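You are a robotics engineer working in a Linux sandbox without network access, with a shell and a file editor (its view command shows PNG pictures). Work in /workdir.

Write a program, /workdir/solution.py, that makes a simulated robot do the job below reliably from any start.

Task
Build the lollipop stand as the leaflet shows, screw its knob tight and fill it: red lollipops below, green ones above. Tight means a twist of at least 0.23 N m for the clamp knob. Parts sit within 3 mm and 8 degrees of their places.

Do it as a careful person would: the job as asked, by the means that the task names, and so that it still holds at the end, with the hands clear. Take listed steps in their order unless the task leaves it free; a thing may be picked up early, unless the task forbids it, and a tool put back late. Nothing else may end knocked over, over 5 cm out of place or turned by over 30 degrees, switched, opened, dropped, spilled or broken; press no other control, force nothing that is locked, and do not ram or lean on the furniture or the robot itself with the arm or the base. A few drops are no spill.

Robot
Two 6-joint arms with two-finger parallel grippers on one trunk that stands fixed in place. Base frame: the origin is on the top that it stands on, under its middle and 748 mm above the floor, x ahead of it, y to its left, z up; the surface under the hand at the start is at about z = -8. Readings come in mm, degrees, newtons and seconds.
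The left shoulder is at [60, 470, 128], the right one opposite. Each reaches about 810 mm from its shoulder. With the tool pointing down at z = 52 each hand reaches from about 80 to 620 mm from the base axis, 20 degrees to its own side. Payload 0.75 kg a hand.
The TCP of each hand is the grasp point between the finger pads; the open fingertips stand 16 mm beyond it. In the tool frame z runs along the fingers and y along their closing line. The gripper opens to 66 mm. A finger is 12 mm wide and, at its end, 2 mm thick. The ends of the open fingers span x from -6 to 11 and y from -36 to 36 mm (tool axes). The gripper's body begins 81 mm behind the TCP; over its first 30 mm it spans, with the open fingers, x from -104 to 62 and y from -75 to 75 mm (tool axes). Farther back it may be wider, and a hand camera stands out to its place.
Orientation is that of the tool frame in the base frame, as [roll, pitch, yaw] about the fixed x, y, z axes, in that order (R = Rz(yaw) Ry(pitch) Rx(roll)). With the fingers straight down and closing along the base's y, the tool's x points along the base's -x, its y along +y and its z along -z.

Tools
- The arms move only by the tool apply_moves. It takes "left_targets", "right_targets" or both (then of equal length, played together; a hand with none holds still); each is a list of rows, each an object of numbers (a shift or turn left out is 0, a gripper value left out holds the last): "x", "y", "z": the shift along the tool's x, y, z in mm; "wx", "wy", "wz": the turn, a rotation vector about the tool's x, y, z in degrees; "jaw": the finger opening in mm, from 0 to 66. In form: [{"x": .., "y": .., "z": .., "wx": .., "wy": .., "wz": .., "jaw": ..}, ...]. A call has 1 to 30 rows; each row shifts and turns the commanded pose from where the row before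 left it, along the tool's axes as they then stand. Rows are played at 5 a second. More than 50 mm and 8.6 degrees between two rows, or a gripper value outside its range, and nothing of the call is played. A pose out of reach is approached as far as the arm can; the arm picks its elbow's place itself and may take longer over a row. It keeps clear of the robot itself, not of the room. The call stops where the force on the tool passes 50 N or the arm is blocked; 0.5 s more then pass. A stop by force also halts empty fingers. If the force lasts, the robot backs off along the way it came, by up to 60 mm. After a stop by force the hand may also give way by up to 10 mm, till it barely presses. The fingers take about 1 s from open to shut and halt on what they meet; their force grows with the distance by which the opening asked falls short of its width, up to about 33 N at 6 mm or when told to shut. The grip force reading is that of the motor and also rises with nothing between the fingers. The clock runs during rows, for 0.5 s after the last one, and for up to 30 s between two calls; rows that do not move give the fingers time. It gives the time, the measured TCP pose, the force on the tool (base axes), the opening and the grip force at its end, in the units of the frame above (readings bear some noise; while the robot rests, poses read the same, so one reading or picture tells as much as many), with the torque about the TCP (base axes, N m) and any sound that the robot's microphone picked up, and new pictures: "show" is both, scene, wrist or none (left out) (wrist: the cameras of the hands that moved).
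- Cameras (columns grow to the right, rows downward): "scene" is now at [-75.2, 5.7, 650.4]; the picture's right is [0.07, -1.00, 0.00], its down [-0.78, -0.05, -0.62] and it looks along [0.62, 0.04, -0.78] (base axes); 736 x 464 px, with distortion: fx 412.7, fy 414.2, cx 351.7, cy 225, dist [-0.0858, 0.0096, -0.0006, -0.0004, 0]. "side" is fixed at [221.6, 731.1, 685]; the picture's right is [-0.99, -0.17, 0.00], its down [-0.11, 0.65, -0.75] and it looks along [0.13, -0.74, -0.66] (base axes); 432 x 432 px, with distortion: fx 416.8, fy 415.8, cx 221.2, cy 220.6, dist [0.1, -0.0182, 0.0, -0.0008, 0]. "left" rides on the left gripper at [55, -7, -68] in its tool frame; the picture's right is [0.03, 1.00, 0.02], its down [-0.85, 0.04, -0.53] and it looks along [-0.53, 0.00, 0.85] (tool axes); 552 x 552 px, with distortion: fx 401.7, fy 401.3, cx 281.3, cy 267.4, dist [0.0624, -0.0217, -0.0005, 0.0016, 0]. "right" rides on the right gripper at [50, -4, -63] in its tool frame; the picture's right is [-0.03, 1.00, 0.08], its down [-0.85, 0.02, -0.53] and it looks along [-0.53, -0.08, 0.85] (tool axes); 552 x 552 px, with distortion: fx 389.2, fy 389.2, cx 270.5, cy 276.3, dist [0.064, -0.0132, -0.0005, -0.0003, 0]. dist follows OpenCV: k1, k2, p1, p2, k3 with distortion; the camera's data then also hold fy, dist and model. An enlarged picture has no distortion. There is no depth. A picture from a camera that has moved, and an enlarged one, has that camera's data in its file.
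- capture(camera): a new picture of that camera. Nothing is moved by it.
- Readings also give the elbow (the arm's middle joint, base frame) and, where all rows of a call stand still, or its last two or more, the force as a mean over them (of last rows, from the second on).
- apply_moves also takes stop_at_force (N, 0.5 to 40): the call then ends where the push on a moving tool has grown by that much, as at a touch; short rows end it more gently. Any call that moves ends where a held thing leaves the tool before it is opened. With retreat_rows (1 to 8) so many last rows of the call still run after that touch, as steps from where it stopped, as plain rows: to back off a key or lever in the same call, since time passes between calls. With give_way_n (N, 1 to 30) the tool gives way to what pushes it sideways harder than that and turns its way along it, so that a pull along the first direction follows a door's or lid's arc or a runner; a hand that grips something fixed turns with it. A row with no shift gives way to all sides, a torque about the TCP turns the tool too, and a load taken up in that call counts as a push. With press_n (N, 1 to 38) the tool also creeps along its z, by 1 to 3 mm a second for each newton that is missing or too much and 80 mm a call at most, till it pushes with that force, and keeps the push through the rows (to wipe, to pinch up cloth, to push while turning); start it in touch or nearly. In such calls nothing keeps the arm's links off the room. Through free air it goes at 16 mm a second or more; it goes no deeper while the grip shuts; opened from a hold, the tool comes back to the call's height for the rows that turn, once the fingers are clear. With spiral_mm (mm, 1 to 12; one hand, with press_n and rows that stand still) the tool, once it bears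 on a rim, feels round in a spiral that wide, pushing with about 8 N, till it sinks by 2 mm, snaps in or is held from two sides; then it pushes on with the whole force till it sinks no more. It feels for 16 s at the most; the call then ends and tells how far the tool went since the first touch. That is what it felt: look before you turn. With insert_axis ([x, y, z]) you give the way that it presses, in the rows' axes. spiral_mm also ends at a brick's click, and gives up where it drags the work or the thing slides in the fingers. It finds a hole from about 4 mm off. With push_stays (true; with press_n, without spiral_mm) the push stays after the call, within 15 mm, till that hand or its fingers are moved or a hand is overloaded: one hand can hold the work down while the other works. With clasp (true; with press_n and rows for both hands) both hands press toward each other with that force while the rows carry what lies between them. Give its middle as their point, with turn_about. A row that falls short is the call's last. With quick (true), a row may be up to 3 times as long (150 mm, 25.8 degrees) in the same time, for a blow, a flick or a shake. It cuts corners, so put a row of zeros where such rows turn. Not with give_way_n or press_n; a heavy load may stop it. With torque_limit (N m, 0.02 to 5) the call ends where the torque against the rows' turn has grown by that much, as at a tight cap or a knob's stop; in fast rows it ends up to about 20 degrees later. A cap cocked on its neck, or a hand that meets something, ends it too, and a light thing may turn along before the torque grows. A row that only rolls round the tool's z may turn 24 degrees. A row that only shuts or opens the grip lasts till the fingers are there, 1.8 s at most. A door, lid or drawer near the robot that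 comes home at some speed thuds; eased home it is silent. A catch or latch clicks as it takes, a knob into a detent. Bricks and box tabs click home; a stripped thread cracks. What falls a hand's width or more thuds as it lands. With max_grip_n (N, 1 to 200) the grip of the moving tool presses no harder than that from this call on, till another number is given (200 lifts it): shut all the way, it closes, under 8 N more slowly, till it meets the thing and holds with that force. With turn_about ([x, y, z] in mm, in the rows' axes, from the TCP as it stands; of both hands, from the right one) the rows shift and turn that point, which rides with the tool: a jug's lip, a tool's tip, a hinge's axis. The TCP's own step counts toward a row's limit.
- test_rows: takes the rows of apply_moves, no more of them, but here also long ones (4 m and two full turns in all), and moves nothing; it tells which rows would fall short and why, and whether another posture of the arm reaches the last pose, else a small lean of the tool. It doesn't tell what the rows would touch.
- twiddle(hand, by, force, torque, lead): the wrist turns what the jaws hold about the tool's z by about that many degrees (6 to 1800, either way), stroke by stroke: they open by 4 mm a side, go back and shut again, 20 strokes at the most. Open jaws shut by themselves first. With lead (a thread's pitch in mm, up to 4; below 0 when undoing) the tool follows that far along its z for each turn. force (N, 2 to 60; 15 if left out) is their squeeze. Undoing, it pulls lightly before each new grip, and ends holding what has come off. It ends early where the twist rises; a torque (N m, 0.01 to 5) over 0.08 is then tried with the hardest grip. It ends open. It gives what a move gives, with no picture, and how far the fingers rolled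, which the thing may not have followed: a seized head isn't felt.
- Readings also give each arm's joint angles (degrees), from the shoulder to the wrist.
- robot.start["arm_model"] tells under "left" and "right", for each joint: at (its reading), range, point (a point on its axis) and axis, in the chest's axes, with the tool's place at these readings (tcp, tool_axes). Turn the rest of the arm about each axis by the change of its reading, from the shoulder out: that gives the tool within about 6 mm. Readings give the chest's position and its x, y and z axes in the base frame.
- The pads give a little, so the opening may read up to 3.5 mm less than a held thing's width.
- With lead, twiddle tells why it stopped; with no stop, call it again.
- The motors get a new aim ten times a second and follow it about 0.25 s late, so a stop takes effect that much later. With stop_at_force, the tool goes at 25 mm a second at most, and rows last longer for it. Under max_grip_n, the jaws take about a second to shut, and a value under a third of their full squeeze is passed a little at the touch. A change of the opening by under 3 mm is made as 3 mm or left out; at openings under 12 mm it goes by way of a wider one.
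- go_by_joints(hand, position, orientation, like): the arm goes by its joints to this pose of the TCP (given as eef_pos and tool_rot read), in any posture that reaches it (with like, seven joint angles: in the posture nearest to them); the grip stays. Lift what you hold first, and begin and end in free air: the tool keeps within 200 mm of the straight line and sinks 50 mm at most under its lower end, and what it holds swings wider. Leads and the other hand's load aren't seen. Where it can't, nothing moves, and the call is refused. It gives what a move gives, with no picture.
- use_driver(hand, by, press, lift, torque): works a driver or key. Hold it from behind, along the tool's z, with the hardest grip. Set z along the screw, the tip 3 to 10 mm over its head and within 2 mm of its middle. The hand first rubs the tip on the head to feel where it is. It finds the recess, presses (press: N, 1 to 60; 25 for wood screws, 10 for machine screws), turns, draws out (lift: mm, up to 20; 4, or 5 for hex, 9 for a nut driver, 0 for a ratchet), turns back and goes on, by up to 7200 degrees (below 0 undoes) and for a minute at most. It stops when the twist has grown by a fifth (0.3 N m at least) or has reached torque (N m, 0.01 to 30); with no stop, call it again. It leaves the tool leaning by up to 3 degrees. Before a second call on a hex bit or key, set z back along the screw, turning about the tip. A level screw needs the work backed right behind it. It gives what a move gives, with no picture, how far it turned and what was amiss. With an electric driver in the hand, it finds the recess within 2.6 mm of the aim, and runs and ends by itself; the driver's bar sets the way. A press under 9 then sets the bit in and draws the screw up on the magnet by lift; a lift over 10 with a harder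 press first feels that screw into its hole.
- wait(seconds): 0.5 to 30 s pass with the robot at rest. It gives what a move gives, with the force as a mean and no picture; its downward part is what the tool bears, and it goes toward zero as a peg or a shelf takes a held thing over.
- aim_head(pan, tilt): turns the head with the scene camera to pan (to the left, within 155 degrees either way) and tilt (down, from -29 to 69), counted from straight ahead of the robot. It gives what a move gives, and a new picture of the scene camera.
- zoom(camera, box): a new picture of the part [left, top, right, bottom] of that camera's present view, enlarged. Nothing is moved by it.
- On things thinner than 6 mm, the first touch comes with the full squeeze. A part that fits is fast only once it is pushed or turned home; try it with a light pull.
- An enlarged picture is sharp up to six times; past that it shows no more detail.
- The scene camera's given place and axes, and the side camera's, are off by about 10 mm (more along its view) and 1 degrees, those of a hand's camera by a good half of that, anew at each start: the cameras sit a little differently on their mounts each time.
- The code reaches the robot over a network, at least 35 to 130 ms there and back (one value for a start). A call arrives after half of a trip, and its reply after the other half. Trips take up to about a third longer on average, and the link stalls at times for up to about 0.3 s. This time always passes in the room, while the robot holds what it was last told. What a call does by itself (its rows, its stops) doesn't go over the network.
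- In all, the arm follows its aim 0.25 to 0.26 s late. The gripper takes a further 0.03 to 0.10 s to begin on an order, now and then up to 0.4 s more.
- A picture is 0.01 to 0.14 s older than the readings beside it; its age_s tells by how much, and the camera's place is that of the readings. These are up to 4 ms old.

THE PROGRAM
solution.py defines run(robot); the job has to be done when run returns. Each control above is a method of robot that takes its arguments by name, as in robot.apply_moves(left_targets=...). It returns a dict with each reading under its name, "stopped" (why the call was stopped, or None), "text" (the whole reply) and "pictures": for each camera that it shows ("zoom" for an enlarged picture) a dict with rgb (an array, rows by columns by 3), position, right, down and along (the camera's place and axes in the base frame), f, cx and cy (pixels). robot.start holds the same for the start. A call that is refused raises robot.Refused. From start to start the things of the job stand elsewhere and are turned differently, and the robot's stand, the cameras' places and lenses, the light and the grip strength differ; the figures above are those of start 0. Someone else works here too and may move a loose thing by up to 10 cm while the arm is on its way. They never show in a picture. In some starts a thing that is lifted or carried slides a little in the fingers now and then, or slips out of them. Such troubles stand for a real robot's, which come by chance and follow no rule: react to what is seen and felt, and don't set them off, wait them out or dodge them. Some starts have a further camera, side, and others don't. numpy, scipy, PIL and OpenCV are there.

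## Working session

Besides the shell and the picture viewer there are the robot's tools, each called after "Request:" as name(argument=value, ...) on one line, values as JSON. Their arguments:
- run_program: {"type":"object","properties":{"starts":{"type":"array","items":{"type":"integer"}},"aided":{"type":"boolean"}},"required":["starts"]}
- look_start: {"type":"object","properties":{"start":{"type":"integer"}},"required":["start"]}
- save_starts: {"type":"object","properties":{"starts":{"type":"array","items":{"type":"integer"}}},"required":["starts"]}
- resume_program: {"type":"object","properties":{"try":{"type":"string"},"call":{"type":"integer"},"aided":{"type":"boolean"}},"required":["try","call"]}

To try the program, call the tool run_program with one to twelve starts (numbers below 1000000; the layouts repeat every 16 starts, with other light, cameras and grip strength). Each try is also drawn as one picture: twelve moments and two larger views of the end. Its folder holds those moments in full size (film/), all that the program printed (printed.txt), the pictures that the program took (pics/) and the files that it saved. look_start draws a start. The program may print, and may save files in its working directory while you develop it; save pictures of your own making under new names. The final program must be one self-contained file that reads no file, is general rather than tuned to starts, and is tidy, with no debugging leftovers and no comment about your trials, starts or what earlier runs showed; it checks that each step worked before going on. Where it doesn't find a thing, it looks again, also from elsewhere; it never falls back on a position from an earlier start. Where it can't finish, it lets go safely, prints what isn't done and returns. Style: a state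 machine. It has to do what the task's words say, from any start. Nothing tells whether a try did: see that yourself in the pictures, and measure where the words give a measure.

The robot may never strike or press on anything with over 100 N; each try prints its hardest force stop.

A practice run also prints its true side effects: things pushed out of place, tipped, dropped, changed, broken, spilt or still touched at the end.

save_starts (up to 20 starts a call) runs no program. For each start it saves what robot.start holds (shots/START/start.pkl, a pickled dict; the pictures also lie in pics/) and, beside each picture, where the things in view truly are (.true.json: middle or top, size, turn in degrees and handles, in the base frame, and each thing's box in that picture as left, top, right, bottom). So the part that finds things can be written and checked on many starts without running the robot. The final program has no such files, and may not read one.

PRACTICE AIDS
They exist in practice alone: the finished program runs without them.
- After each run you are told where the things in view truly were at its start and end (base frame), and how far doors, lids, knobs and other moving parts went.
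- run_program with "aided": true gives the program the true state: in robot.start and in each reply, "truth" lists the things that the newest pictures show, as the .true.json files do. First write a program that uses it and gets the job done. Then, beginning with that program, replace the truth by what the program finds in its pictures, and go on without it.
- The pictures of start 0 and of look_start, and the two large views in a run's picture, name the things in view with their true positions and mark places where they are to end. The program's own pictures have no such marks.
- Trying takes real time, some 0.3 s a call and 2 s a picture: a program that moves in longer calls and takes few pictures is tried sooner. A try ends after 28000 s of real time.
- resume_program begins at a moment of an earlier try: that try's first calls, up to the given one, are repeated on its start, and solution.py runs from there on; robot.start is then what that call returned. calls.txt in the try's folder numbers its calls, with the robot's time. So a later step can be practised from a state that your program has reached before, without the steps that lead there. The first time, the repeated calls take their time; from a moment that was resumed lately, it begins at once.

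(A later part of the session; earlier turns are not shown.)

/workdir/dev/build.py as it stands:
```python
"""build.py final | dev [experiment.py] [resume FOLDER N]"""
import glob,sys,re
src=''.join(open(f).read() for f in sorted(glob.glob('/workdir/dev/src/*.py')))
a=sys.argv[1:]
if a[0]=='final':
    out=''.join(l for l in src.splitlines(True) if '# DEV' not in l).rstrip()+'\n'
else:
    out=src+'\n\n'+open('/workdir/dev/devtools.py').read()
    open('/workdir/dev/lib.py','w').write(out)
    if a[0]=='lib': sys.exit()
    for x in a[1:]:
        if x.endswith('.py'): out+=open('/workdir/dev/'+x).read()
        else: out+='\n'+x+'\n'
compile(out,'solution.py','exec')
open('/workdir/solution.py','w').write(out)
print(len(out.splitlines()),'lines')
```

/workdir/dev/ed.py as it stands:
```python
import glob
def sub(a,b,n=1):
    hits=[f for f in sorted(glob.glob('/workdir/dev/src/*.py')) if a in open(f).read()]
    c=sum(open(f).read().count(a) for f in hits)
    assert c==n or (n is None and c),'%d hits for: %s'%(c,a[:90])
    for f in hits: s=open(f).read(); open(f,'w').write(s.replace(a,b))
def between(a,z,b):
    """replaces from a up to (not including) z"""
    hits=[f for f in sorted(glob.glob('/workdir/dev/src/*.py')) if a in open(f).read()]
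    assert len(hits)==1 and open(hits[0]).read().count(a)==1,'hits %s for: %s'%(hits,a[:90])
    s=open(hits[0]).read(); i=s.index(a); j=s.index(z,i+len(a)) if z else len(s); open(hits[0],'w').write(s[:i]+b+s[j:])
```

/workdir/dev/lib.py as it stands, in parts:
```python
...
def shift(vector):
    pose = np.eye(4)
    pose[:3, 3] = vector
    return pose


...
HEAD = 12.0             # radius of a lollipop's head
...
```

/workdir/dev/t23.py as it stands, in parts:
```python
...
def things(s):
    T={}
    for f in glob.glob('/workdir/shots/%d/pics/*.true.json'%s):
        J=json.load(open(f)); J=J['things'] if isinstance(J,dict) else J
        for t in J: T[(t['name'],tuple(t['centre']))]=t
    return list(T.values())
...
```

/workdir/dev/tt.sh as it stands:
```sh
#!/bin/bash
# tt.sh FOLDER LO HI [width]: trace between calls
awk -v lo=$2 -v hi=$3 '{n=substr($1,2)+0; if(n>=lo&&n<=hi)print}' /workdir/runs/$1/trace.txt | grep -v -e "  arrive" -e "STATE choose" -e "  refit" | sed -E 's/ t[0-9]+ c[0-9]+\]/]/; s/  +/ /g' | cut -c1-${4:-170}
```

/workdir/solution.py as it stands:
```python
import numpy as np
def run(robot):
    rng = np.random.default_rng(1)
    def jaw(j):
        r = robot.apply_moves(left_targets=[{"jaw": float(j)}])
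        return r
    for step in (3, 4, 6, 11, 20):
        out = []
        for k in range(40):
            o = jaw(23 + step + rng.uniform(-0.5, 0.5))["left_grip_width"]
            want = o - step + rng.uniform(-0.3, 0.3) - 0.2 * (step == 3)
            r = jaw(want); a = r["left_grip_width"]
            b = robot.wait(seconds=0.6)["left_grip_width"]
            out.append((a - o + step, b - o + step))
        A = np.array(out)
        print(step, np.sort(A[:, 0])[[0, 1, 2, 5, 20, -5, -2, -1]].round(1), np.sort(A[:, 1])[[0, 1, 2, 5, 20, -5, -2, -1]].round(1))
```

```bash
cd /workdir/dev; cat src/70_survey.py
```

```text
# ---------------------------------------------------------------- what lies on the table

LOLLIPOPS = ("red", "green")

# How a thing shows from above: the colour, half length and radius of its patch, and the height
# on its axis of the patch's middle.  Then the share of its outline that must fit, and the ways
# it can rest: how far it is tipped, and which headings to try, in degrees.
Look = namedtuple("Look", "kind colour length radius middle enough rests")
LOOKS = [
    Look("large tier", "yellow", 0, 75, 4, 0.35, {0: range(0, 90, 10), 180: [0, 30, 60]}),
    Look("foot", "red", 0, 61, 9, 0.3, {0: [0, 30, 60]}),
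    Look("small tier", "blue", 0, 45, 5, 0.35, {0: range(0, 90, 15), 180: [0, 30, 60]}),
    Look("holder", "wood", 82, 22, 7, 0.3, {0: [0], 90: [0, 180]}),
    Look("sleeve", "dark", 0, 7.5, SLEEVE, 0.5, {0: [0]}),
    Look("knob", "dark", 0, 17, 13, 0.48, {0: [0], 180: [0], 90: range(0, 360, 30)}),
    Look("sleeve", "odd", 7, 14, SLEEVE / 2, 0.5, {90: range(60, 121, 20)}),
]
CELL = 2.5
GRID = np.stack(np.meshgrid(np.arange(-60, 740, CELL), np.arange(-640, 640, CELL), [0]), -1)[:, :, 0]


def colour_map(picture, colour, height, known):
    """Where the colour shows on a level plane, leaving out what the known bodies cover."""
    rgb = picture.colours(GRID + height * Z) + 5
    covered = np.zeros(picture.size[::-1], np.uint8)
    for corners in known.corners + picture.screens.corners:
        if put(inv(picture.pose), corners)[:, 2].min() > 5:
            outline = cv2.convexHull(picture.pixels(corners).round().astype(np.int32))
            cv2.fillConvexPoly(covered, outline, 1)
    covered = cv2.remap(covered, picture.pixels(GRID + height * Z).astype(np.float32), None,
                        cv2.INTER_NEAREST, borderValue=1)
    free = cv2.dilate(covered, np.ones((3, 3))) == 0
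    if colour in ("red", "yellow", "blue"):
        return is_colour(rgb, colour) & free
    plain = is_colour(rgb, "metal") & free
    if not plain.any():
        return plain
    balanced = 128 * rgb / np.median(rgb[plain], axis=0)
    if colour == "wood":
        return is_colour(balanced, "wood") & free
    smooth = np.where(plain[..., None], np.minimum(balanced, 255), 128).astype(np.uint8)
    contrast = np.log(balanced / (cv2.medianBlur(smooth, 27) + 1))
    if colour == "dark":
        return np.clip(-contrast.mean(2) / 0.7, -0.3, 1) * plain
    return np.minimum(norm(contrast, axis=2) / 0.3, 1) * plain


def patches(shown, look, count):
    """The poses on the grid at which the map looks most like the thing's patch."""
    half = math.ceil((look.length + 1.6 * look.radius) / CELL)
    x, y = np.meshgrid(*[np.arange(-half, half + 1) * CELL] * 2)
    headings = np.arange(0, 180, 6 if look.length else 180) * DEG
    matches = []
    for heading in headings:
        c, s = math.cos(heading), math.sin(heading)
        out = np.hypot(np.maximum(abs(c * x + s * y) - look.length, 0), c * y - s * x) / look.radius
        inside, ring = out < 1, (out > 1.15) & (out < 1.6)
        kernel = inside / inside.sum() - ring / ring.sum()
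        matches.append(cv2.filter2D(shown.astype(np.float32), -1, kernel))
    best, which = np.max(matches, 0), np.argmax(matches, 0)
    for _ in range(count):
        cell = np.unravel_index(best.argmax(), best.shape)
        if best[cell] < 0.15:
            return
        trace("patch", look.colour, GRID[cell], best[cell]) if VERBOSE else 0  # DEV
        yield shift(GRID[cell]) @ turn(Z * headings[which[cell]])
        best[norm(GRID - GRID[cell], axis=2) < look.length + 1.5 * look.radius] = 0


def resting(body, level):
    """The body lowered or raised till it rests on the table."""
    return body.at(shift(Z * (level - Crowd([body]).low[:, 2].min())) @ body.pose)


def guesses_at(look, patch, picture, level, scale):
    """The ways in which a thing could rest so as to make that patch in the picture."""
    bearing = picture.bearings(picture.pixels(patch[:3, 3] + (level + look.middle) * Z))
    for tip, headings in look.rests.items():
        for heading in headings:
            pose = patch @ turn(Z * heading * DEG) @ turn(X * tip * DEG)
            body = resting(Body(look.kind, pose, scale), level)
            middle = body.outward(look.middle * Z)
            yield body.at(shift(picture.on_level(bearing, middle[2]) - middle) @ body.pose)


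def extent(body):
    """The middle and the radius of a ball round the body."""
    corners = np.vstack(Crowd([body]).corners)
    middle = (corners.min(0) + corners.max(0)) / 2
    return middle, norm(corners - middle, axis=1).max()


def landmarks(body, count=16):
    """A few points on the upper side of the body, to be kept in view."""
    points = body.rim(body.place + 900 * Z + X)
    return points[np.linspace(0, len(points) - 1, count).astype(int)] + 2 * Z


class Survey:
    """Keeps rig.things true to what the cameras see.  Those in stand are built in."""

    def __init__(self, rig):
        self.rig, self.stand, self.scale = rig, [], None
        self.before = None      # the head's picture at the last survey
        self.inspected = []     # finds that were looked at closely
        self.phantoms = []      # those of them that were not borne out
        self.unsearched = []    # what is left of the present search

    def loose(self, *kinds):
        return [thing for thing in self.rig.things if thing.kind in kinds and thing not in self.stand]

    def built(self, kind):
        return [thing for thing in self.stand if thing.kind == kind]

    def around(self, *but):
        return Crowd([thing for thing in self.rig.things if thing not in but])

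    def burdens(self, thing):
        """The lollipops that lie or lean on the thing, and what a large tier would cover."""
        rising = Crowd([thing.at(shift(6 * Z) @ thing.pose)], 40 * Z)
        found = self.near(rising, LOLLIPOPS, 0.01)
        if thing.kind == "large tier":
            found += self.near(Crowd([thing.at(self.stand[0].pose)], POST * Z), [*STACK, *LOLLIPOPS], 15)
            found += self.near(Crowd([RESERVE]), LOLLIPOPS, 15)
        return [other for other in found if other is not thing]

    def near(self, crowd, kinds, gap):
        """The loose things of those kinds within that gap of the crowd."""
        return [thing for thing in self.loose(*kinds) if crowd.gap(Crowd([thing]), gap) < gap]

    def forget(self, thing):
        for group in (self.rig.things, self.stand):
            if thing in group:
                group.remove(thing)

    def find_leaflet(self, album):
        """Finds the leaflet's board in the head's picture, and then in the hands' as well."""
        picture, nothing = self.rig.picture(), Crowd([])
        poses = [shift([x, y, self.rig.level]) @ turn(Z * heading * DEG) for x in range(440, 700, 40)
                 for y in range(-300, 301, 60) for heading in (-24, -8, 8, 24)]
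        fits = sorted((fit(Body("leaflet", pose), [picture], nothing, (15, 20, 0), 5 * Z, 0.04)
                       for pose in poses), key=lambda result: -result[1])
        rim = landmarks(fits[0][0], 40)
        pictures = [picture, *sorted(album, key=lambda seen: -seen.shows(rim, nothing).sum())[:8]]
        board, _ = best_fit([board for board, _ in fits[:20]], pictures, nothing, (5, 8, 0), Z, 0.03)
        for doubt in (4, 2, 1):
            board, share = fit(board, pictures, nothing, (2 * doubt, 2 * doubt, 0.3),
                               0.5 * doubt * Z, 0.006 * doubt)
        trace("leaflet", board.place, board.scale, share)  # DEV
        self.rig.things.append(board)

    def find(self, look, picture, level):
        """The best fit of a thing that rests at that level, or None."""
        rig, around = self.rig, self.around()
        known = Crowd(rig.things + rig.room[1:])
        shown = colour_map(picture, look.colour, level + look.middle, known)
        grow, best = 0 if self.scale else 0.05, (None, look.enough)
        for patch in patches(shown, look, 4):
            if not self.may_lie_at(look.kind, patch[:3, 3]):
                continue
            middle = patch[:3, 3] + (level + look.middle) * Z
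            close = [rig.close_up(middle, look.length + look.radius + 45, picture.arm)]
            guesses = guesses_at(look, patch, picture, level, self.scale or 1)
            body, _ = best_fit(guesses, close, around, (4, 4, 0), 5 * Z, grow)
            result = fit(body, close, around, (1, 1, 0.5), 2 * Z, grow / 5)
            trace("find", look.kind, result[0].place, result[0].axis, result[0].scale, result[1])  # DEV
            best = max(best, result, key=lambda result: result[1])
            if best[1] > look.enough + 0.12:
                break
        return best[0]

    def add_parts(self, picture, looks):
        for look in looks:
            known = sum(thing.kind == look.kind for thing in self.rig.things)
            for _ in range(known, 2 if look.kind == "holder" else 1):
                if body := self.find(look, picture, self.rig.level):
                    self.scale = body.scale
                    self.rig.things.append(body)

    def add_lollipops(self, picture):
        """Adds each new head at the lowest place in its line of sight where there is room."""
        rig = self.rig
        height = rig.level + HEAD * self.scale
        for colour in LOLLIPOPS:
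            for bearing in find_heads(picture, colour, height + 10, 0.3):
                heads = [thing.place for thing in rig.things if thing.kind == colour]
                if any(norm(np.cross(put(inv(picture.pose), head), bearing)) < HEAD for head in heads):
                    continue
                around, fixed = self.around(), self.around(*self.loose(*LOLLIPOPS))
                places = picture.on_level(bearing, height + np.arange(0, 125, 3)[:, None])
                places = places[~fixed.hides(picture.eye, places + 9 * Z)]
                heads = (Body(colour + " head", shift(place), self.scale) for place in places)
                head = next((head for head in heads if has_room(head, fixed, 0.75)), None)
                if head is None or not self.may_lie_at(colour, head.place):
                    continue
                body, share = fit_lollipop([Body(colour, head.pose, self.scale)],
                                           [rig.close_up(head.place, 80, picture.arm)],
                                           around, (2, 2, 0.5), self.stick_ways)
                trace("find", colour, body.place, body.axis, share)  # DEV
                if share > 0.36:
                    rig.things.append(body)

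    def renew_lollipops(self, pictures, middle, reach):
        """Replaces the lollipops round the middle by those that several pictures agree on."""
        rig, radius, old = self.rig, HEAD * self.scale, self.loose(*LOLLIPOPS)
        fixed = [thing for thing in rig.things if thing not in old]
        steps = np.arange(-reach, reach, 3.5)
        layer = middle * (1, 1, 0) + np.stack(np.meshgrid(steps, steps, 0), -1).reshape(-1, 3)
        layers = [layer + z * Z for z in np.arange(rig.level + radius, middle[2] + 75, 3.5)]
        heads, new = [], []
        for colour in LOLLIPOPS:
            heads += crossed_heads(colour, self.scale, layers, pictures, fixed + heads)
        for lollipop in old:
            votes = [head_votes(lollipop.kind, radius, lollipop.place[None], picture,
                                Crowd(fixed + heads), Crowd(heads)) for picture in pictures]
            if sum(votes) < -0.3 or any(norm(head.place - lollipop.place) < 1.6 * radius for head in heads):
                self.forget(lollipop)
        for head in heads:
            guess = Body(head.kind.split()[0], head.pose, self.scale)
            around = Crowd(fixed + [other for other in heads if other is not head])
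            new.append(fit_lollipop([guess], pictures, around, 2, self.stick_ways)[0])
        rig.things += new
        return new

    def stick_ways(self, head):
        """The ways in which a stick can point from the head without going into the table."""
        ways = all_ways()
        return ways[head[2] + ways[:, 2] * STICK * self.scale > self.rig.level - 1]

    def add_all(self, picture):
        """Adds what the picture shows and is not yet known, the plainest things first."""
        self.add_parts(picture, [look for look in LOOKS if look.colour in COLOURS])
        if self.scale:
            self.add_lollipops(picture)
            self.add_parts(picture, [look for look in LOOKS if look.colour not in COLOURS])

    def update(self):
        """With the arms parked: drops the things that have moved, and finds what is missing."""
        picture = self.rig.picture()
        for thing in self.loose(*(look.kind for look in LOOKS), *LOLLIPOPS):
            if self.before and has_moved(thing, self.before, picture):
                self.forget(thing)
        self.before = picture
        if self.stand:
            self.follow_stand(picture)
        for lollipop in self.built("red") + self.built("green"):
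            points = lollipop.place + 6 * all_ways(40)
            if (picture.shows(points, self.around(lollipop)).all()
                    and not is_colour(picture.colours(points[None]), lollipop.kind).any()):
                self.forget(lollipop)
        self.add_all(picture)

    def search(self, kind):
        """Looks all over the table with the hands' cameras, till a thing of that kind shows."""
        rig = self.rig
        self.unsearched = self.unsearched or self.hiding_places()
        while self.unsearched:
            place, radius, slopes = self.unsearched.pop(0)
            arm = rig.nearest(place)
            rig.travel(rig.other(arm), PARKED)
            points = place + 20 * Z + all_ways(20) * (radius, radius, 0)
            _, joints = rig.viewpoint(arm, points, (280, 420), slopes)
            if joints is not None:
                rig.travel(arm, joints)
                self.add_all(rig.picture(arm))
            if self.loose(kind):
                return True
        self.phantoms = []
        return False

    def hiding_places(self):
        """Patches of the table to look at, each with its radius and the slopes of the view."""
        nooks = [foot.outward(65 * way) for foot in self.stand[:1] for way in (X, Y, -X, -Y)]
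        nooks += [board.outward([90, y, 0]) for board in self.loose("leaflet") for y in (-200, 200)]
        plains = [np.array([x, y, self.rig.level]) for x in (450, 600, 280, 100)
                  for y in (480, 290, 100, -100, -290, -480)]
        return [(place, 20, (20, 40)) for place in nooks] + [(place, 70, (45, 88)) for place in plains]

    def follow_stand(self, picture):
        """Finds the stand again, wherever it has been pushed or turned."""
        rig, foot = self.rig, self.stand[0]
        if self.fit_stand([rig.close_up(foot.outward(70 * Z), 120)], [foot.pose]):
            return
        marker = (self.built("large tier") or [foot])[0]
        look = next(look for look in LOOKS if look.kind == marker.kind)
        shown = colour_map(picture, look.colour, marker.place[2] + look.middle, Crowd([]))
        for patch in patches(shown, look, 2):
            pose = shift(rig.level * Z) @ patch
            poses = [pose @ turn(Z * heading * DEG) for heading in range(0, 360, 15)]
            if self.fit_stand([rig.close_up(put(pose, 70 * Z), 140)], poses, 8):
                return
        raise Setback("the stand is not to be seen upright")

    def frame(self, *hidden_by):
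        """The foot and the tiers on it as one body, and the crowd of all that may hide it."""
        parts = [part for part in self.stand if part.kind in ("foot", *SOCKETS)]
        return joined(parts), Crowd([*hidden_by, *(set(self.rig.things) - set(parts))])

    def fit_stand(self, pictures, poses, slide=3, hidden_by=()):
        """Moves the stand's model to its best fit near those poses, if there is a good one."""
        frame, around = self.frame(*hidden_by)
        found, share = best_fit([frame.at(pose) for pose in poses], pictures, around,
                                (slide, slide, 0), 3 * Z)
        trace("stand", found.place - frame.place, turn_of(found.pose @ inv(frame.pose))[2] / DEG, share)  # DEV
        if share < 0.35:
            return False
        for part in self.stand:
            part.pose = found.pose @ inv(frame.pose) @ part.pose
        for colour, kind in BEARERS.items():
            for tier in self.built(kind):
                found, _ = fit(tier, pictures, self.around(tier), 0, 3 * Z)
                for part in (*self.built(colour), tier):
                    part.pose = found.pose @ inv(tier.pose) @ part.pose
        return True

    def on_stand(self, pictures, thing):
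        """The pictures centred on the stand, whose heading they then correct."""
        pictures = centred(pictures, *self.frame(thing), 2, 2 * Z)
        if not self.fit_stand(pictures, [self.stand[0].pose], 0.2, [thing]):
            raise Setback("the stand is no longer where it was")
        return pictures

    def views(self, arm, thing, points, pictures, ball, slopes, more=(), least=0):
        """The pictures, with at least so many more from the arm, till two cross at the points."""
        around, middle = self.around(thing), points.mean(0)
        for taken in range(2):
            eyes = [seen.eye for seen in pictures if seen.shows(points, around).mean() > 0.55]
            if taken >= least and views_cross(eyes, middle):
                break
            rating, joints = self.rig.viewpoint(arm, points, (170, 300), slopes, eyes, more, thing)
            trace("view", arm.side, len(eyes), rating)  # DEV
            if rating < 0.5:
                _, joints = self.rig.viewpoint(arm, points, (170, 480), (10, 85), eyes, more, thing, 60)
            if joints is None:
                raise Setback(f"the {arm.side} hand finds no place to look from")
            self.rig.travel(arm, joints)
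            pictures = pictures + [self.rig.close_up(*ball, arm)]
        return pictures

    def refit(self, thing, pictures):
        """The thing fitted anew, and the share that fits.  A stick may have swung far."""
        around = self.around(thing)
        swing = 0 if thing.kind == "knob" else 2.5      # black on black, its tilt does not show
        near = fit(thing, pictures, around, 2.5, swing)
        if thing.kind in LOLLIPOPS:
            ways = all_ways()[angle(all_ways(), -thing.axis) < 60 * DEG]
            far = fit_lollipop([thing], pictures, around, 3, lambda head: ways)
        else:
            far = fit(thing, pictures, around, 5, 3 * swing)
        trace("  refit", near[1], far[1])  # DEV
        found, share = far if far[1] > near[1] + 0.04 else near
        if thing.kind not in SOCKETS:
            found.pose = shift(found.place - thing.place) @ swung(thing.pose, found.axis)
        return found, share

    def inspect(self, thing):
        """Looks at a loose thing from several sides.  Gives it as it truly lies, or None."""
        rig, (middle, radius) = self.rig, extent(thing)
        arm = rig.nearest(thing.place)
        rig.travel(rig.other(arm), PARKED)
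        self.inspected.append(copy.copy(thing))
        ball = (thing.place, 90) if thing.kind in LOLLIPOPS else (middle, radius + 35)
        pictures, found = [rig.close_up(*ball)], thing
        if thing.kind in LOLLIPOPS:
            for least in (2, 1):
                pictures = self.views(arm, thing, landmarks(thing), pictures, ball, (35, 85), (), least)
                alike = [new for new in self.renew_lollipops(pictures, thing.place, 60) if new.kind == thing.kind]
                if found := min(alike, key=lambda new: norm(new.place - thing.place), default=None):
                    break
        else:
            pictures = self.views(arm, thing, landmarks(thing), pictures, ball, (35, 85))
            thing.pose = fit(thing, pictures, self.around(thing), (2, 2, 0), 3 * Z)[0].pose
            self.renew_lollipops(pictures, middle, radius + 15)
        if found and self.confirm(found, pictures):
            return found
        show("phantom", pictures, [thing], ball)  # DEV
        self.forget(found or thing)
        self.phantoms.append(thing)
        return None

    def confirm(self, thing, pictures):
        """Fits how the thing is turned, with each view centred on it.  Tells whether it fits."""
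        around = self.around(thing)
        pictures = centred(pictures, thing, around, 1)
        headings = range(0, 90, 10) if thing.kind == "foot" else [0]
        guesses = [thing.at(thing.pose @ turn(Z * heading * DEG)) for heading in headings]
        found, share = best_fit(guesses, pictures, around, (0.3, 0.3, 0),
                                1 if thing.kind in LOLLIPOPS else 3 * Z)
        trace("inspect", thing.kind, found.place, found.place - self.inspected[-1].place, found.axis, angle(found.axis, self.inspected[-1].axis) / DEG, turn_of(found.pose)[2] / DEG, len(pictures), share)  # DEV
        show("inspect", pictures, [found] + [o for o in self.rig.things if o is not thing], (extent(found)[0], extent(found)[1] + 15))  # DEV
        thing.pose = found.pose
        return share > 0.35 and any(picture.arm for picture in pictures)

    def visits(self, thing):
        """How often the thing has been inspected where it lies."""
        return sum(other.kind == thing.kind and norm(other.place - thing.place) < 18
                   for other in self.inspected)

    def may_lie_at(self, kind, place):
        """Whether the place is over the table, and no find there has turned out to be false."""
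        on_table = -60 < place[0] < 780 and abs(place[1]) < 660
        return on_table and not any(kind == other.kind and norm((place - other.place)[:2]) < 15
                                    for other in self.phantoms)


def has_moved(thing, before, now):
    """Whether two pictures from one place differ along the thing's outline."""
    points = thing.rim(now.eye)
    change = np.log((now.colours(points[None]) + 15) / (before.colours(points[None]) + 15))
    lighting = np.median(np.log((now.rgb[::8, ::8] + 15.0) / (before.rgb[::8, ::8] + 15.0)), axis=(0, 1))
    return (norm(change - lighting, axis=2) > 0.3).mean() > 0.1
```

```bash
cd /workdir/dev; export OMP_NUM_THREADS=1; cat > e.py <<'E'
from ed import *
sub("""                    self.scale = body.scale
                    self.rig.things.append(body)
""", """                    self.rig.things.append(body)
                    if not self.scale:
                        self.set_scale(body.scale)

    def set_scale(self, scale):
        \"\"\"Calibration took the table to be one HEAD under the heads; their size corrects that.\"\"\"
        self.scale = scale
        for body in (self.rig.table, *self.rig.things):
            body.pose = shift(HEAD * (1 - scale) * Z) @ body.pose
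""")
E
python3 e.py; python3 build.py lib; ./tt.sh 042_start166 895 1046 200 | grep -v STATE | head -40; ls ../runs/042_start166/dbg | tail -22; python3 t38.py 042_start166,908; cat t39.py
```

```text
[901] stand [-0.03 0.05 0. ] 0.24 0.66
[902] view left 1 0.92
[905] view left 2 0.57
[908] head red [442.94 88.42 8.82] [0.83 0.99 0.92]
[908] head green [383.44 147.92 43.82] [ 1. -0.08 0. ]
[908] inspect red [443.49 89.52 6.69] [0.05 0.6 1.21] [0.59 0.79 0.18] 5.79 44.29 3 0.69
[908] plan red takes 0 direct inf tried 0
[908] SETBACK no hand can take the red where it lies
[912] stand [ 0.01 -0.01 0. ] -0.01 0.66
[913] view left 1 0.97
[916] view left 2 0.91
[919] head red [530.29 263.65 8.82] [0.99 1. 0.99]
[919] inspect red [530.87 264.15 6.75] [ 0.08 -0. 1.24] [ 0.99 -0.01 0.16] 2.72 -0.56 3 0.67
[919] plan red takes 1 direct 0.18 tried 0 ('left', (0.14), array([531., 264., 7.]), array([-0.38, -0.27, -0.88])) ('left', (0.05), array([322., -16., 102.]), array([-0.6 , -0.61, -0.51])) axis [-0.63
[924] pre-grasp [0.59 0.48 0. ] 0.61
[927] grip 23.80 23.24 3.40
[933] view right 1 0.62
[936] stand [-0. -0. 0.] -0.09 0.60
[936] measured [-0.22 -0.47 -1.23] [-0. -0.03 1. ] 2 0.65
[942] stand [ 0.01 -0.01 0. ] -0.01 0.61
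[942] glance [-0.24 0.15 0.06] [ 0.11 0.19 -0. ] 0.64 off [ 0.07 -0.7 26.01]
[943] down 12.88 [-0.01 0.13 -1.43] [-0.17 -0.17 -0.19] [-0.2, 0.5, 2.9] 23.80
[944] down 5.44 [ 0.42 -0.23 0.29] [-0.04 -0.21 -0.02] [1.0, -0.1, 3.5] 23.80
[945] down -2.00 [-0.08 -0.51 1.75] [-0.45 0.07 0.21] [3.8, -1.9, 5.8] 23.80
[947] stand [ 0. -0. 0.] 0.01 0.61
[947] measured [0.25 0.06 0.15] [-0. -0.01 1. ] 2 0.65
[947] seated [ 0.32 0.42 -0.02] [-0. -0.01 1. ]
[951] stand [0.01 0. 0. ] -0.04 0.60
[951] measured [0.38 0.97 0.92] [-0. 0.01 1. ] 2 0.66
[951] mounted red [ 0.54 -0.03 0.9 ] [-0. 0.01 1. ]
[957] stand [-0.03 0.01 0. ] 0.09 0.65
[958] view left 1 0.92
[961] view left 2 0.67
[964] head red [446.49 89.02 5.32] [0.83 0.98 0.97]
[964] inspect red [443.99 89.3 5.29] [ 0.5 -0.21 -1.41] [0.6 0.79 0.13] 2.77 43.15 3 0.67
[964] plan red takes 0 direct inf tried 0
[964] SETBACK no hand can take the red where it lies
[968] stand [0.01 0.01 0. ] -0.00 0.64
[969] view left 1 0.93
[972] view left 2 0.60
0801_measured.jpg
0823_measured.jpg
0830_measured.jpg
0843_inspect.jpg
0848_pregrasp.jpg
0864_measured.jpg
0887_measured.jpg
0894_measured.jpg
0908_inspect.jpg
0919_inspect.jpg
0924_pregrasp.jpg
0936_measured.jpg
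0947_measured.jpg
0951_measured.jpg
0964_inspect.jpg
0975_inspect.jpg
0986_inspect.jpg
0997_inspect.jpg
1008_inspect.jpg
1019_inspect.jpg
1031_inspect.jpg
1042_inspect.jpg
042_start166 red [443.49  89.52   6.69] [0.59 0.79 0.18] [array([15.,  0.,  1.]), array([15.,  0., 50.])]
takes 0 [] 4.7 s
    34 head finger0/holder3
    8 head finger0/holder0
    2 head finger0/table0
    2 head finger0/red1
    60 head finger0/holder0 finger0/holder3
    31 head finger0/red1 finger0/holder3
    22 head finger0/red1 finger0/holder0
    18 head finger0/table0 finger0/holder3
    13 head finger0/holder0 finger1/holder0
"""dense sampling of grasps: t39 FOLDER,N[,dx]"""
import sys,lib,time
from lib import *
for spec in sys.argv[1:]:
    folder,n,*dx=spec.split(','); f='/workdir/runs/'+folder; n=int(n)
    R=lib.Recorder(None,f,n); job=lib.restore(f,n); rig=job.rig; th=job.thing
    if dx: L=job.survey.loose('leaflet')[0]; print(L.place,L.scale,turn_of(L.pose)/DEG); L.pose=L.pose@shift(float(dx[0])*X)
    P=Planner(rig,th,job.seats); site=Site(th.pose,P.way_out()); print(folder,th.kind,th.place,th.axis,site.way)
    for name,mk in (('head',lambda:Grip(0,24,RANDOM.uniform(9,12),[RANDOM.uniform(-50,50)],[RANDOM.uniform(-70,110)])),('stick',lambda:Grip(RANDOM.uniform(-62,-27),3.4,RANDOM.uniform(11.5,13),[RANDOM.uniform(-10,10)],[RANDOM.uniform(-60,50)]))):
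        t=time.time(); T=[]
        for _ in range(100):
            G=mk()
            for g in grasps(th,G,rig.arms):
                if m:=P.best(g,[site._replace(pose=site.pose@turn(Z*RANDOM.uniform(0,1)))]): T.append((m,G))
        T.sort(key=lambda m:m[0].cost); print(name,len(T),'%.1f s'%(time.time()-t))
        for m,G in T[:4]: print('    %.2f'%m.cost,m.grasp.arm.side,m.tool[:3,2],np.r_[G.height,G.bite,G.headings,G.tilts])
```

View /workdir/runs/042_start166/dbg/0908_inspect.jpg

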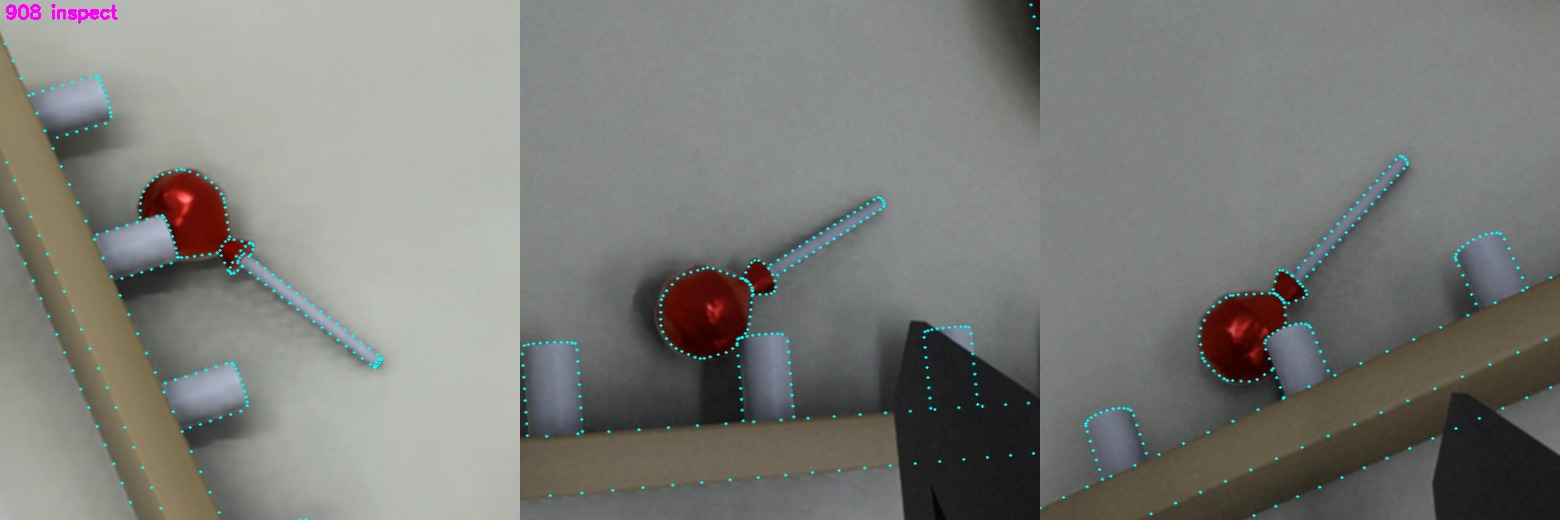

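```bash
cd /workdir/runs; grep -a -H -A7 -E "\] grip [-0-9.]+ 3\.[0-9]+ " 0*/trace.txt | grep -a -v STATE | cut -c1-170 | head -50; grep -a -H "width 3\." 0*/trace.txt | cut -c1-330 | head
```

```text
018_start0/trace.txt:[116 t172 c17] grip 1.80 3.26 13.50
018_start0/trace.txt-[128 t198 c17] stand [ 0.86 -0.15  0.  ] -0.23 0.63
018_start0/trace.txt-[129 t198 c17] find red [154.03  73.79   3.67] [ 0.74 -0.66 -0.15] 0.41
018_start0/trace.txt-[130 t198 c18] find red [465.    93.76   3.73] [ 0.95 -0.31 -0.02] 0.72
--
018_start2/trace.txt:[259 t491 c27] grip 3.30 3.69 14.30
018_start2/trace.txt-[271 t516 c28] stand [ 0.01 -0.    0.  ] -0.04 0.63
018_start2/trace.txt-[272 t516 c28] find small tier [ 253.29 -382.74   -1.58] [0. 0. 1.] 1.09 0.70
018_start2/trace.txt-[273 t516 c28] find red [163.54 114.88  11.33] [-0.29  0.95  0.14] 0.64
--
018_start5/trace.txt:[599 t1180 c56] grip 2.30 3.40 13.20
018_start5/trace.txt-[614 t1218 c57] stand [-0.    0.01  0.  ] 0.00 0.58
018_start5/trace.txt-[615 t1218 c57] find red [106.51  64.67   8.17] [ 0.5  -0.85  0.17] 0.63
018_start5/trace.txt-[617 t1220 c57] view left 1 0.96
--
018_start8/trace.txt:[586 t1156 c56] grip 2.60 3.40 13.50
018_start8/trace.txt-[595 t1173 c56] stand [-0.02  0.01  0.  ] 0.01 0.59
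018_start8/trace.txt-[596 t1173 c56] find red [331.84 134.81   5.82] [ 0.64 -0.77  0.07] 0.75
018_start8/trace.txt-[597 t1173 c56] view right 1 0.96
--
025_start1/trace.txt:[1028 t1518 c84] grip 2.00 3.32 6.90
025_start1/trace.txt-[1042 t1544 c84] stand [0. 0. 0.] -0.01 0.61
025_start1/trace.txt-[1043 t1544 c84] find green [139.97 142.85   4.46] [ 0.05 -0.57 -0.82] 0.35
025_start1/trace.txt-[1044 t1544 c84] view left 1 0.95
--
025_start115/trace.txt:[164 t201 c22] grip 2.50 3.34 15.30
025_start115/trace.txt-[178 t223 c22] stand [0.13 0.19 0.  ] 0.46 0.63
025_start115/trace.txt-[179 t223 c22] find red [ 121.07 -187.43    3.27] [-0.63  0.77  0.09] 0.64
025_start115/trace.txt-[180 t223 c23] find red [265.19   9.86  18.28] [-0.85 -0.51 -0.09] 0.13
--
025_start115/trace.txt:[1074 t1532 c77] grip 2.90 3.34 7.10
025_start115/trace.txt-[1089 t1560 c77] stand [0.01 0.01 0.  ] -0.02 0.64
025_start115/trace.txt-[1090 t1560 c77] find red [ 178.1  -195.77    3.32] [0.74 0.66 0.14] 0.75
025_start115/trace.txt-[1093 t1562 c77] view right 1 0.97
--
025_start12/trace.txt:[806 t1165 c53] grip 3.30 3.52 3.20
025_start12/trace.txt-[817 t1185 c54] stand [-0.01  0.02  0.  ] 0.01 0.62
025_start12/trace.txt-[818 t1185 c54] find red [ 156.   -163.12    6.21] [0.83 0.54 0.12] 0.76
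025_start12/trace.txt-[819 t1185 c54] view left 1 0.96
--
025_start12/trace.txt:[868 t1283 c60] grip 3.30 3.52 5.00
025_start12/trace.txt-[882 t1315 c60] stand [0.   0.02 0.  ] -0.04 0.62
025_start12/trace.txt-[883 t1315 c61] find red [131.98 148.99   6.24] [ 0.86 -0.49  0.14] 0.79
025_start12/trace.txt-[886 t1318 c61] view right 1 0.92
--
025_start138/trace.txt:[165 t185 c24] grip 2.80 3.64 15.70
025_start138/trace.txt-[179 t210 c24] stand [-0.11  0.1   0.  ] -0.46 0.65
025_start138/trace.txt-[180 t210 c25] find red [ 117.74 -103.49    8.19] [-0.04 -0.99  0.17] 0.82
025_start138/trace.txt-[181 t210 c25] find red [299.    34.66  23.25] [-0.33  0.36 -0.87] 0.18
--
018_start0/trace.txt:[105 t148 c17] plan red takes 2 direct inf tried 1.75 ('left', (1.1), array([419.,  90.,   3.]), array([ 0., -0., -1.])) ('left', 0.0, array([154.,  78.,   6.]), array([-0.01,  0.01, -1.  ])) axis [ 0.98  0.   -0.18] width 3.26 way [ 0.  0. 50.]
018_start2/trace.txt:[253 t478 c27] plan red takes 27 direct inf tried 6.00 ('right', (0.04), array([ 232., -327.,   11.]), array([-0.12, -0.41, -0.91])) ('right', (0.31), array([163., 110.,  13.]), array([-0.08,  0.29, -0.95])) axis [-0.99 -0.    0.15] width 3.69 way [12.99  7.5   1.  ] [12.99  7.5  50.  ]
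018_start5/trace.txt:[592 t1164 c56] plan red takes 12 direct inf tried 6.75 ('left', 0.0, array([398., 455.,   7.]), array([-0.15, -0.21, -0.97])) ('left', (0.07), array([109.,  64.,  10.]), array([ 0.22, -0.37, -0.9 ])) axis [ 0.96 -0.    0.28] width 3.40 way [ 7.5  12.99  1.  ] [ 7.5  12.99 50.  ]
018_start8/trace.txt:[576 t1134 c56] plan red takes 32 direct 1.31 tried 2.50 ('left', 0.0, array([434.,  66.,  17.]), array([ 0.,  0., -1.])) ('left', 0.0, array([330., 138.,   8.]), array([-0.08,  0.09, -0.99])) axis [-0.96  0.   -0.27] width 3.40 way [ 0.  0. 50.]
025_start1/trace.txt:[1020 t1497 c84] plan green takes 23 direct 0.94 tried 1.25 ('left', (0.0), array([418., 239.,  19.]), array([ 0.19, -0.02, -0.98])) ('left', (0.0), array([142., 143.,   6.]), array([-0., -0., -1.])) axis [-0.99 -0.   -0.16] width 3.32 way [ 0.  0. 50.]
025_start115/trace.txt:[150 t169 c22] plan red takes 16 direct inf tried 1.25 ('right', (0.0), array([307.,   6.,   4.]), array([ 0.01,  0.01, -1.  ])) ('right', 0.0, array([ 122., -188.,    5.]), array([-0.,  0., -1.])) axis [-0.99  0.   -0.16] width 3.34 way [ 0.  0. 50.]
025_start115/trace.txt:[1064 t1510 c77] plan red takes 1 direct inf tried 1.75 ('right', (0.49), array([ 185., -416.,    4.]), array([-0.29, -0.21, -0.94])) ('right', (0.0), array([ 181., -196.,    5.]), array([ 0.19,  0.17, -0.97])) axis [0.99 0.   0.1 ] width 3.34 way [ 0.  0. 50.]
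025_start12/trace.txt:[795 t1141 c53] plan red takes 8 direct 1.61 tried 2.75 ('right', (0.0), array([ 376., -178.,   21.]), array([-0.2 , -0.01, -0.98])) ('right', (0.06), array([ 157., -163.,    8.]), array([ 0.,  0., -1.])) axis [-0.99 -0.   -0.16] width 3.52 way [ 0.  0. 50.]
025_start12/trace.txt:[856 t1255 c60] plan red takes 12 direct inf tried 2.75 ('left', (0.75), array([544., -22.,   6.]), array([ 0.68, -0.19, -0.7 ])) ('left', (0.0), array([130., 146.,   8.]), array([ 0.22, -0.14, -0.97])) axis [0.99 0.   0.1 ] width 3.52 way [ 0.  0. 50.]
025_start138/trace.txt:[154 t161 c24] plan red takes 11 direct inf tried 1.25 ('left', (0.07), array([311.,  85.,   8.]), array([ 0.01, -0.02, -1.  ])) ('left', 0.0, array([ 120., -102.,   10.]), array([ 0., -0., -1.])) axis [-0.99  0.   -0.16] width 3.64 way [ 0.  0. 50.]
```

```bash
cd /workdir/dev; export OMP_NUM_THREADS=1; cat t40.py; sed -n 1,135p src/50_rig.py; sed -n 60,201p src/10_geometry.py
```

```text
"""Monte Carlo: lollipops lying against the pole's base / the plates / the leaflet: is there a take?"""
import sys,lib,time
from lib import *
lib.trace=lambda *a:0
f='/workdir/runs/025_start115'; n=1171
R=lib.Recorder(None,f,n); job=lib.restore(f,n); rig=job.rig; sv=job.survey; rng=np.random.default_rng(1)
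stand=list(sv.stand); board=sv.loose('leaflet')[0]
def sample(wall,c,r):
    W=Crowd([wall])
    while 1:
        b=resting(Body('green',shift(np.r_[c+rng.uniform(-1,1,2)*r,0])@turn(Z*rng.uniform(0,6.3))@turn(Y*LYING)),rig.level)
        if 0.01<Crowd([b]).gap(W,20)<3 and b.outward(-29*Z)[0]>30: return b
what=sys.argv[1]
for i in range(14):
    th=sample(*{'pole':(rig.room[1],np.array([50,0]),70),'plate':(rig.room[3],np.array([150,-400]),90),'leaflet':(board,board.place[:2]-(20,0),np.array([30,200]))}[what]) if i else job.thing
    o=[]; t0=time.time()
    for st in (stand,stand[:1]):
        rig.things=st+[board,th]; P=Planner(rig,th); site=Site(th.pose,P.way_out()); T=P.options(site)[0]
        o.append('%2d %.2f %s'%(len(T),min([t.cost for t in T]+[9]),(round(T[0].opening),T[0].tool[:3,2]) if T else ''))
    print(th.place[:2].round(),th.axis[:2],*o,'%.0f s'%(time.time()-t0),sep=' | ')
# ------------------------------------------------------------------- the robot as a whole

BERTH = 10.0    # kept free, beyond the margins, on the way through the air


class Rig:
    """Both arms and the cameras, and the bodies that the arms must keep clear of."""

    def __init__(self, robot):
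        self.robot = robot
        self.arms = [Arm(robot, "left"), Arm(robot, "right")]
        self.table = Body("table", shift(-6 * Z))
        self.room = [self.table, Body("room", np.eye(4))]
        self.room += [Body("mount", arm.shoulder) for arm in self.arms]
        self.things = []
        self.tried = []     # tool poses at which a grip has been tried
        self.head = Picture(robot.aim_head(pan=0, tilt=60)["pictures"]["scene"])

    @property
    def level(self):
        """The height of the table's top."""
        return self.table.place[2]

    def other(self, arm):
        return self.arms[arm is self.arms[0]]

    def nearest(self, place):
        return min(self.arms, key=lambda arm: norm(arm.shoulder[:3, 3] - place))

    def obstacles(self, arm, more=()):
        other = self.other(arm)
        return Crowd([*self.room, *self.things, *other.bodies(), *other.carried(), *more])

    def clearance(self, arm, joints, obstacles, enough=BERTH):
        """The free room round the arm and its load, toward the room and its own upper arm."""
        *moving, forearm, upper_arm = arm.bodies(joints)
        hand = Crowd(moving + arm.carried(joints))
        enough = hand.gap(Crowd([upper_arm]), hand.gap(obstacles, enough))
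        return Crowd([forearm]).gap(obstacles, enough)

    def routes(self, arm, goal):
        """Lists of joint angles that lead the arm to the goal clear of everything."""
        obstacles, start = self.obstacles(arm), arm.joints
        ends = [(end, self.clearance(arm, end, obstacles) - 1) for end in (start, goal)]
        if ends[1][1] < -2:
            return

        def free(a, b):
            stations = np.linspace(a, b, math.ceil(norm(b - a) / (2 * DEG)) + 2)
            for joints in RANDOM.permutation(stations):
                wanted = min(BERTH, *(room + 0.4 * norm(joints - end) / DEG for end, room in ends))
                if self.clearance(arm, joints, obstacles) < wanted:
                    return False
            return True

        def raised(joints, noise):
            """Joint angles with the hand higher and drawn in toward the shoulder."""
            via = joints + RANDOM.normal(size=6) * noise
            via[1:3] += RANDOM.uniform(0.1, 1) * (PARKED - joints)[1:3] * RANDOM.uniform(0.5, 1, 2)
            via[1] -= RANDOM.uniform(0, 15) * DEG
            return np.clip(via, LOWEST + arm.error, HIGHEST + arm.error)

        if free(start, goal):
            yield [start, goal]
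        firsts, seconds = [start], [goal]
        for noise in np.linspace(0, 30 * DEG, 100):
            if free(start, first := raised(start, noise)):
                firsts.append(first)
                if free(first, goal):
                    yield [start, first, goal]
            if free(second := raised(goal, noise), goal):
                seconds.append(second)
                if free(start, second):
                    yield [start, second, goal]
            if min(len(firsts), len(seconds)) > 1 and free(firsts[-1], seconds[-1]):
                yield [start, firsts[-1], seconds[-1], goal]

    def travel(self, arm, goal):
        if abs(goal - arm.joints).max() < 0.7 * DEG:
            return
        if arm.command is None:
            arm.anchor()
        path = next(filter(arm.allows, itertools.islice(self.routes(arm, goal), 12)), None)
        if path is None:
            raise Setback(f"no free way for the {arm.side} arm")
        arm.trim = np.zeros(6)
        for leg in zip(path, path[1:]):
            arm.follow(leg, FAST)

    def withdraw(self, arm):
        """Draws a hand out into free air: a load straight up, empty fingers backward."""
        way, obstacles = Z if arm.load else -arm.tool[:3, 2], self.obstacles(arm)
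        goal, widest = None, self.clearance(arm, arm.joints, obstacles)
        for length in range(10, 170, 10):
            pose = shift(length * way) @ arm.tool
            joints = arm.reach(pose, -2 * DEG)
            if joints is None or widest >= BERTH:
                break
            room = self.clearance(arm, joints, obstacles)
            if room > widest:
                goal, widest = pose, room
            elif room < min(widest - 1, 1):
                break
        if goal is not None:
            arm.slide(goal)

    def park(self):
        for arm in sorted(self.arms, key=lambda arm: -arm.tool[2, 3]):
            self.travel(arm, PARKED)

    def developed(self, data, arm):
        """A picture just taken by a hand's camera or, with no arm, by the head's."""
        screens = arm.bodies()[:2] if arm else []
        screens += [body for other in self.arms if other is not arm for body in other.bodies()]
        return Picture(data, arm.tool @ arm.camera if arm else self.head.pose, screens, arm)

    def picture(self, arm=None):
        name = arm.side if arm else "scene"
        return self.developed(self.robot.capture(camera=name)["pictures"][name], arm)

    def close_up(self, place, radius, arm=None):
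        """A new, enlarged picture of a ball round the place."""
        lens = arm.lens if arm else self.head
        ways = unit(np.array(list(itertools.product((-1, 0, 1), repeat=3))))
        pixels = lens.pixels(place + radius * ways, arm.tool @ arm.camera if arm else None)
        low = np.clip(pixels.min(0), 0, lens.size - 40).astype(int)
        high = np.clip(pixels.max(0) + 1, low + 40, lens.size).astype(int)
        reply = self.robot.zoom(camera=arm.side if arm else "scene", box=low.tolist() + high.tolist())
        return self.developed(reply["pictures"]["zoom"], arm)

    def viewpoint(self, arm, points, ranges, slopes, eyes=(), more=(), subject=None, count=25):
        """Free joint angles from which the arm's camera sees the points well, with a rating.

        The view should cross those from the other eyes, and keep clear of more bodies."""
        obstacles = self.obstacles(arm, more)

    def __init__(self, corners, colour=None, margin=0.0):
        hull = ConvexHull(corners)
        self.corners, self.colour, self.margin = hull.points[hull.vertices], colour, margin
        self.faces = np.unique(hull.equations.round(5), axis=0)
        self.middle = self.corners.mean(0)
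        self.radius = norm(self.corners - self.middle, axis=1).max()
        marks = []
        for face, side in itertools.product(range(len(hull.simplices) if colour else 0), range(3)):
            other = hull.neighbors[face, side]
            normals = hull.equations[[face, other], :3]
            if other > face and normals[0] @ normals[1] < 0.99999:
                a, b = hull.points[np.delete(hull.simplices[face], side)]
                count = math.ceil(norm(b - a) / max(3, self.radius / 15))
                marks += [[a + (b - a) * (k + 0.5) / count, (b - a) / count, *normals]
                          for k in range(count)]
        self.marks = np.array(marks)

    def outline(self, eye):
        """Points on the edges that show from the eye, with outward normals across the view."""
        points, runs, one, other = self.marks.transpose(1, 0, 2)
        sight = unit(eye - points)
        facing = [(sight * normals).sum(1) > 0 for normals in (one, other)]
        sharp = (one * other).sum(1) < 0.5
        normals = np.cross(runs, sight)
        keep = (facing[0] != facing[1]) | (facing[0] & sharp)
        keep &= norm(normals, axis=1) > 0.25 * norm(runs, axis=1)
        normals *= np.sign((normals * (points - self.middle)).sum(1, keepdims=True))
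        return points[keep], unit(normals[keep]), (facing[0] != facing[1])[keep]

    def hides(self, eye, points, slack):
        """Which of the points lie behind or in the solid, grown by the slack."""
        height = self.faces[:, :3] @ eye + self.faces[:, 3] - slack
        rate = (points - eye) @ self.faces[:, :3].T + 1e-12
        meets = -height / rate
        enters = np.where(rate < 0, meets, 0).max(1, initial=0)
        return enters < np.where(rate > 0, meets, 1).min(1, initial=1)


def box(x, y, z, colour=None, margin=0.0):
    return Solid(list(itertools.product(x, y, z)), colour, margin)


def prism(profile, half, colour=None, margin=0.0):
    """A profile of (x, z) pairs, drawn out by half to either side."""
    return Solid([(x, y, z) for x, z in profile for y in (-half, half)], colour, margin)


def lathe(profile, sides, colour=None, at=(0, 0), margin=0.0):
    """A solid of revolution from (radius, height) pairs; four sides make it square."""
    angles = (np.arange(sides) + 0.5) * 2 * math.pi / sides
    return Solid([(at[0] + r * math.cos(a), at[1] + r * math.sin(a), z)
                  for r, z in profile for a in angles], colour, margin)


class Body:
    """Solids that move as one, at a pose and enlarged by a scale."""

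    def __init__(self, kind, pose, scale=1.0):
        self.kind, self.pose, self.scale, self.solids = kind, pose, scale, SHAPES[kind]

    @property
    def place(self):
        return self.pose[:3, 3]

    @property
    def axis(self):
        return self.pose[:3, 2]

    def at(self, pose, growth=1.0):
        twin = copy.copy(self)
        twin.pose, twin.scale = pose, self.scale * growth
        return twin

    def outward(self, points):
        return put(self.pose, np.asarray(points) * self.scale)

    def inward(self, points):
        return (points - self.place) @ self.pose[:3, :3] / self.scale

    def rim(self, eye):
        """Points on the outlines that the coloured solids have from the eye."""
        return self.outward(np.vstack([solid.outline(self.inward(eye))[0]
                                       for solid in self.solids if solid.colour]))


def joined(bodies):
    """One body made of all, in the frame of the first."""
    whole = copy.copy(bodies[0])
    whole.solids = [Solid(whole.inward(body.outward(solid.corners)), solid.colour)
                    for body in bodies for solid in body.solids]
    return whole


class Crowd:
    """Bodies frozen where they are, or swept along a vector, for tests of distance and sight."""

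    def __init__(self, bodies, sweep=None):
        self.pieces = [(body, solid) for body in bodies for solid in body.solids
                       if solid.colour != "hole"]
        self.corners = [body.outward(solid.corners) for body, solid in self.pieces]
        if sweep is not None:
            self.corners = [np.vstack([corners, corners + sweep]) for corners in self.corners]
        self.margins = np.array([solid.margin for _, solid in self.pieces])
        self.low = np.array([corners.min(0) for corners in self.corners]).reshape(-1, 3)
        self.high = np.array([corners.max(0) for corners in self.corners]).reshape(-1, 3)

    def gap(self, other, enough):
        """The least distance to the other crowd less the margins, up to enough."""
        margins = self.margins[:, None] + other.margins
        apart = np.maximum(self.low[:, None] - other.high, other.low - self.high[:, None])
        bounds = norm(np.maximum(apart, 0), axis=2) - margins
        for i, j in zip(*np.nonzero(bounds < enough)):
            if bounds[i, j] < enough:
                enough = min(enough, distance(self.corners[i], other.corners[j]) - margins[i, j])
                if enough < -3:
                    break
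        return enough

    def hides(self, eye, points, slack=-0.3):
        """Which of the points the eye cannot see."""
        hidden = np.zeros(len(points), bool)
        if not len(points):
            return hidden
        aim = points.mean(0) - eye
        middles = (self.low + self.high) / 2 - eye
        off = norm(middles - np.clip(middles @ aim / (aim @ aim), 0, 1)[:, None] * aim, axis=1)
        reach = norm(points - eye - aim, axis=1).max() + norm(self.high - self.low, axis=1) / 2
        for i in np.nonzero(off < reach + slack)[0]:
            body, solid = self.pieces[i]
            hidden |= solid.hides(body.inward(eye), body.inward(points), slack)
        return hidden


def distance(one, other):
    """The distance between the convex hulls of two sets of corners."""
    system = np.zeros((5, len(one) + len(other)))
    system[:3] = np.vstack([one - one[0], one[0] - other]).T
    system[3, :len(one)] = system[4, len(one):] = 1e4
    return nnls(system, np.array([0, 0, 0, 1e4, 1e4]), maxiter=1000)[1]
```

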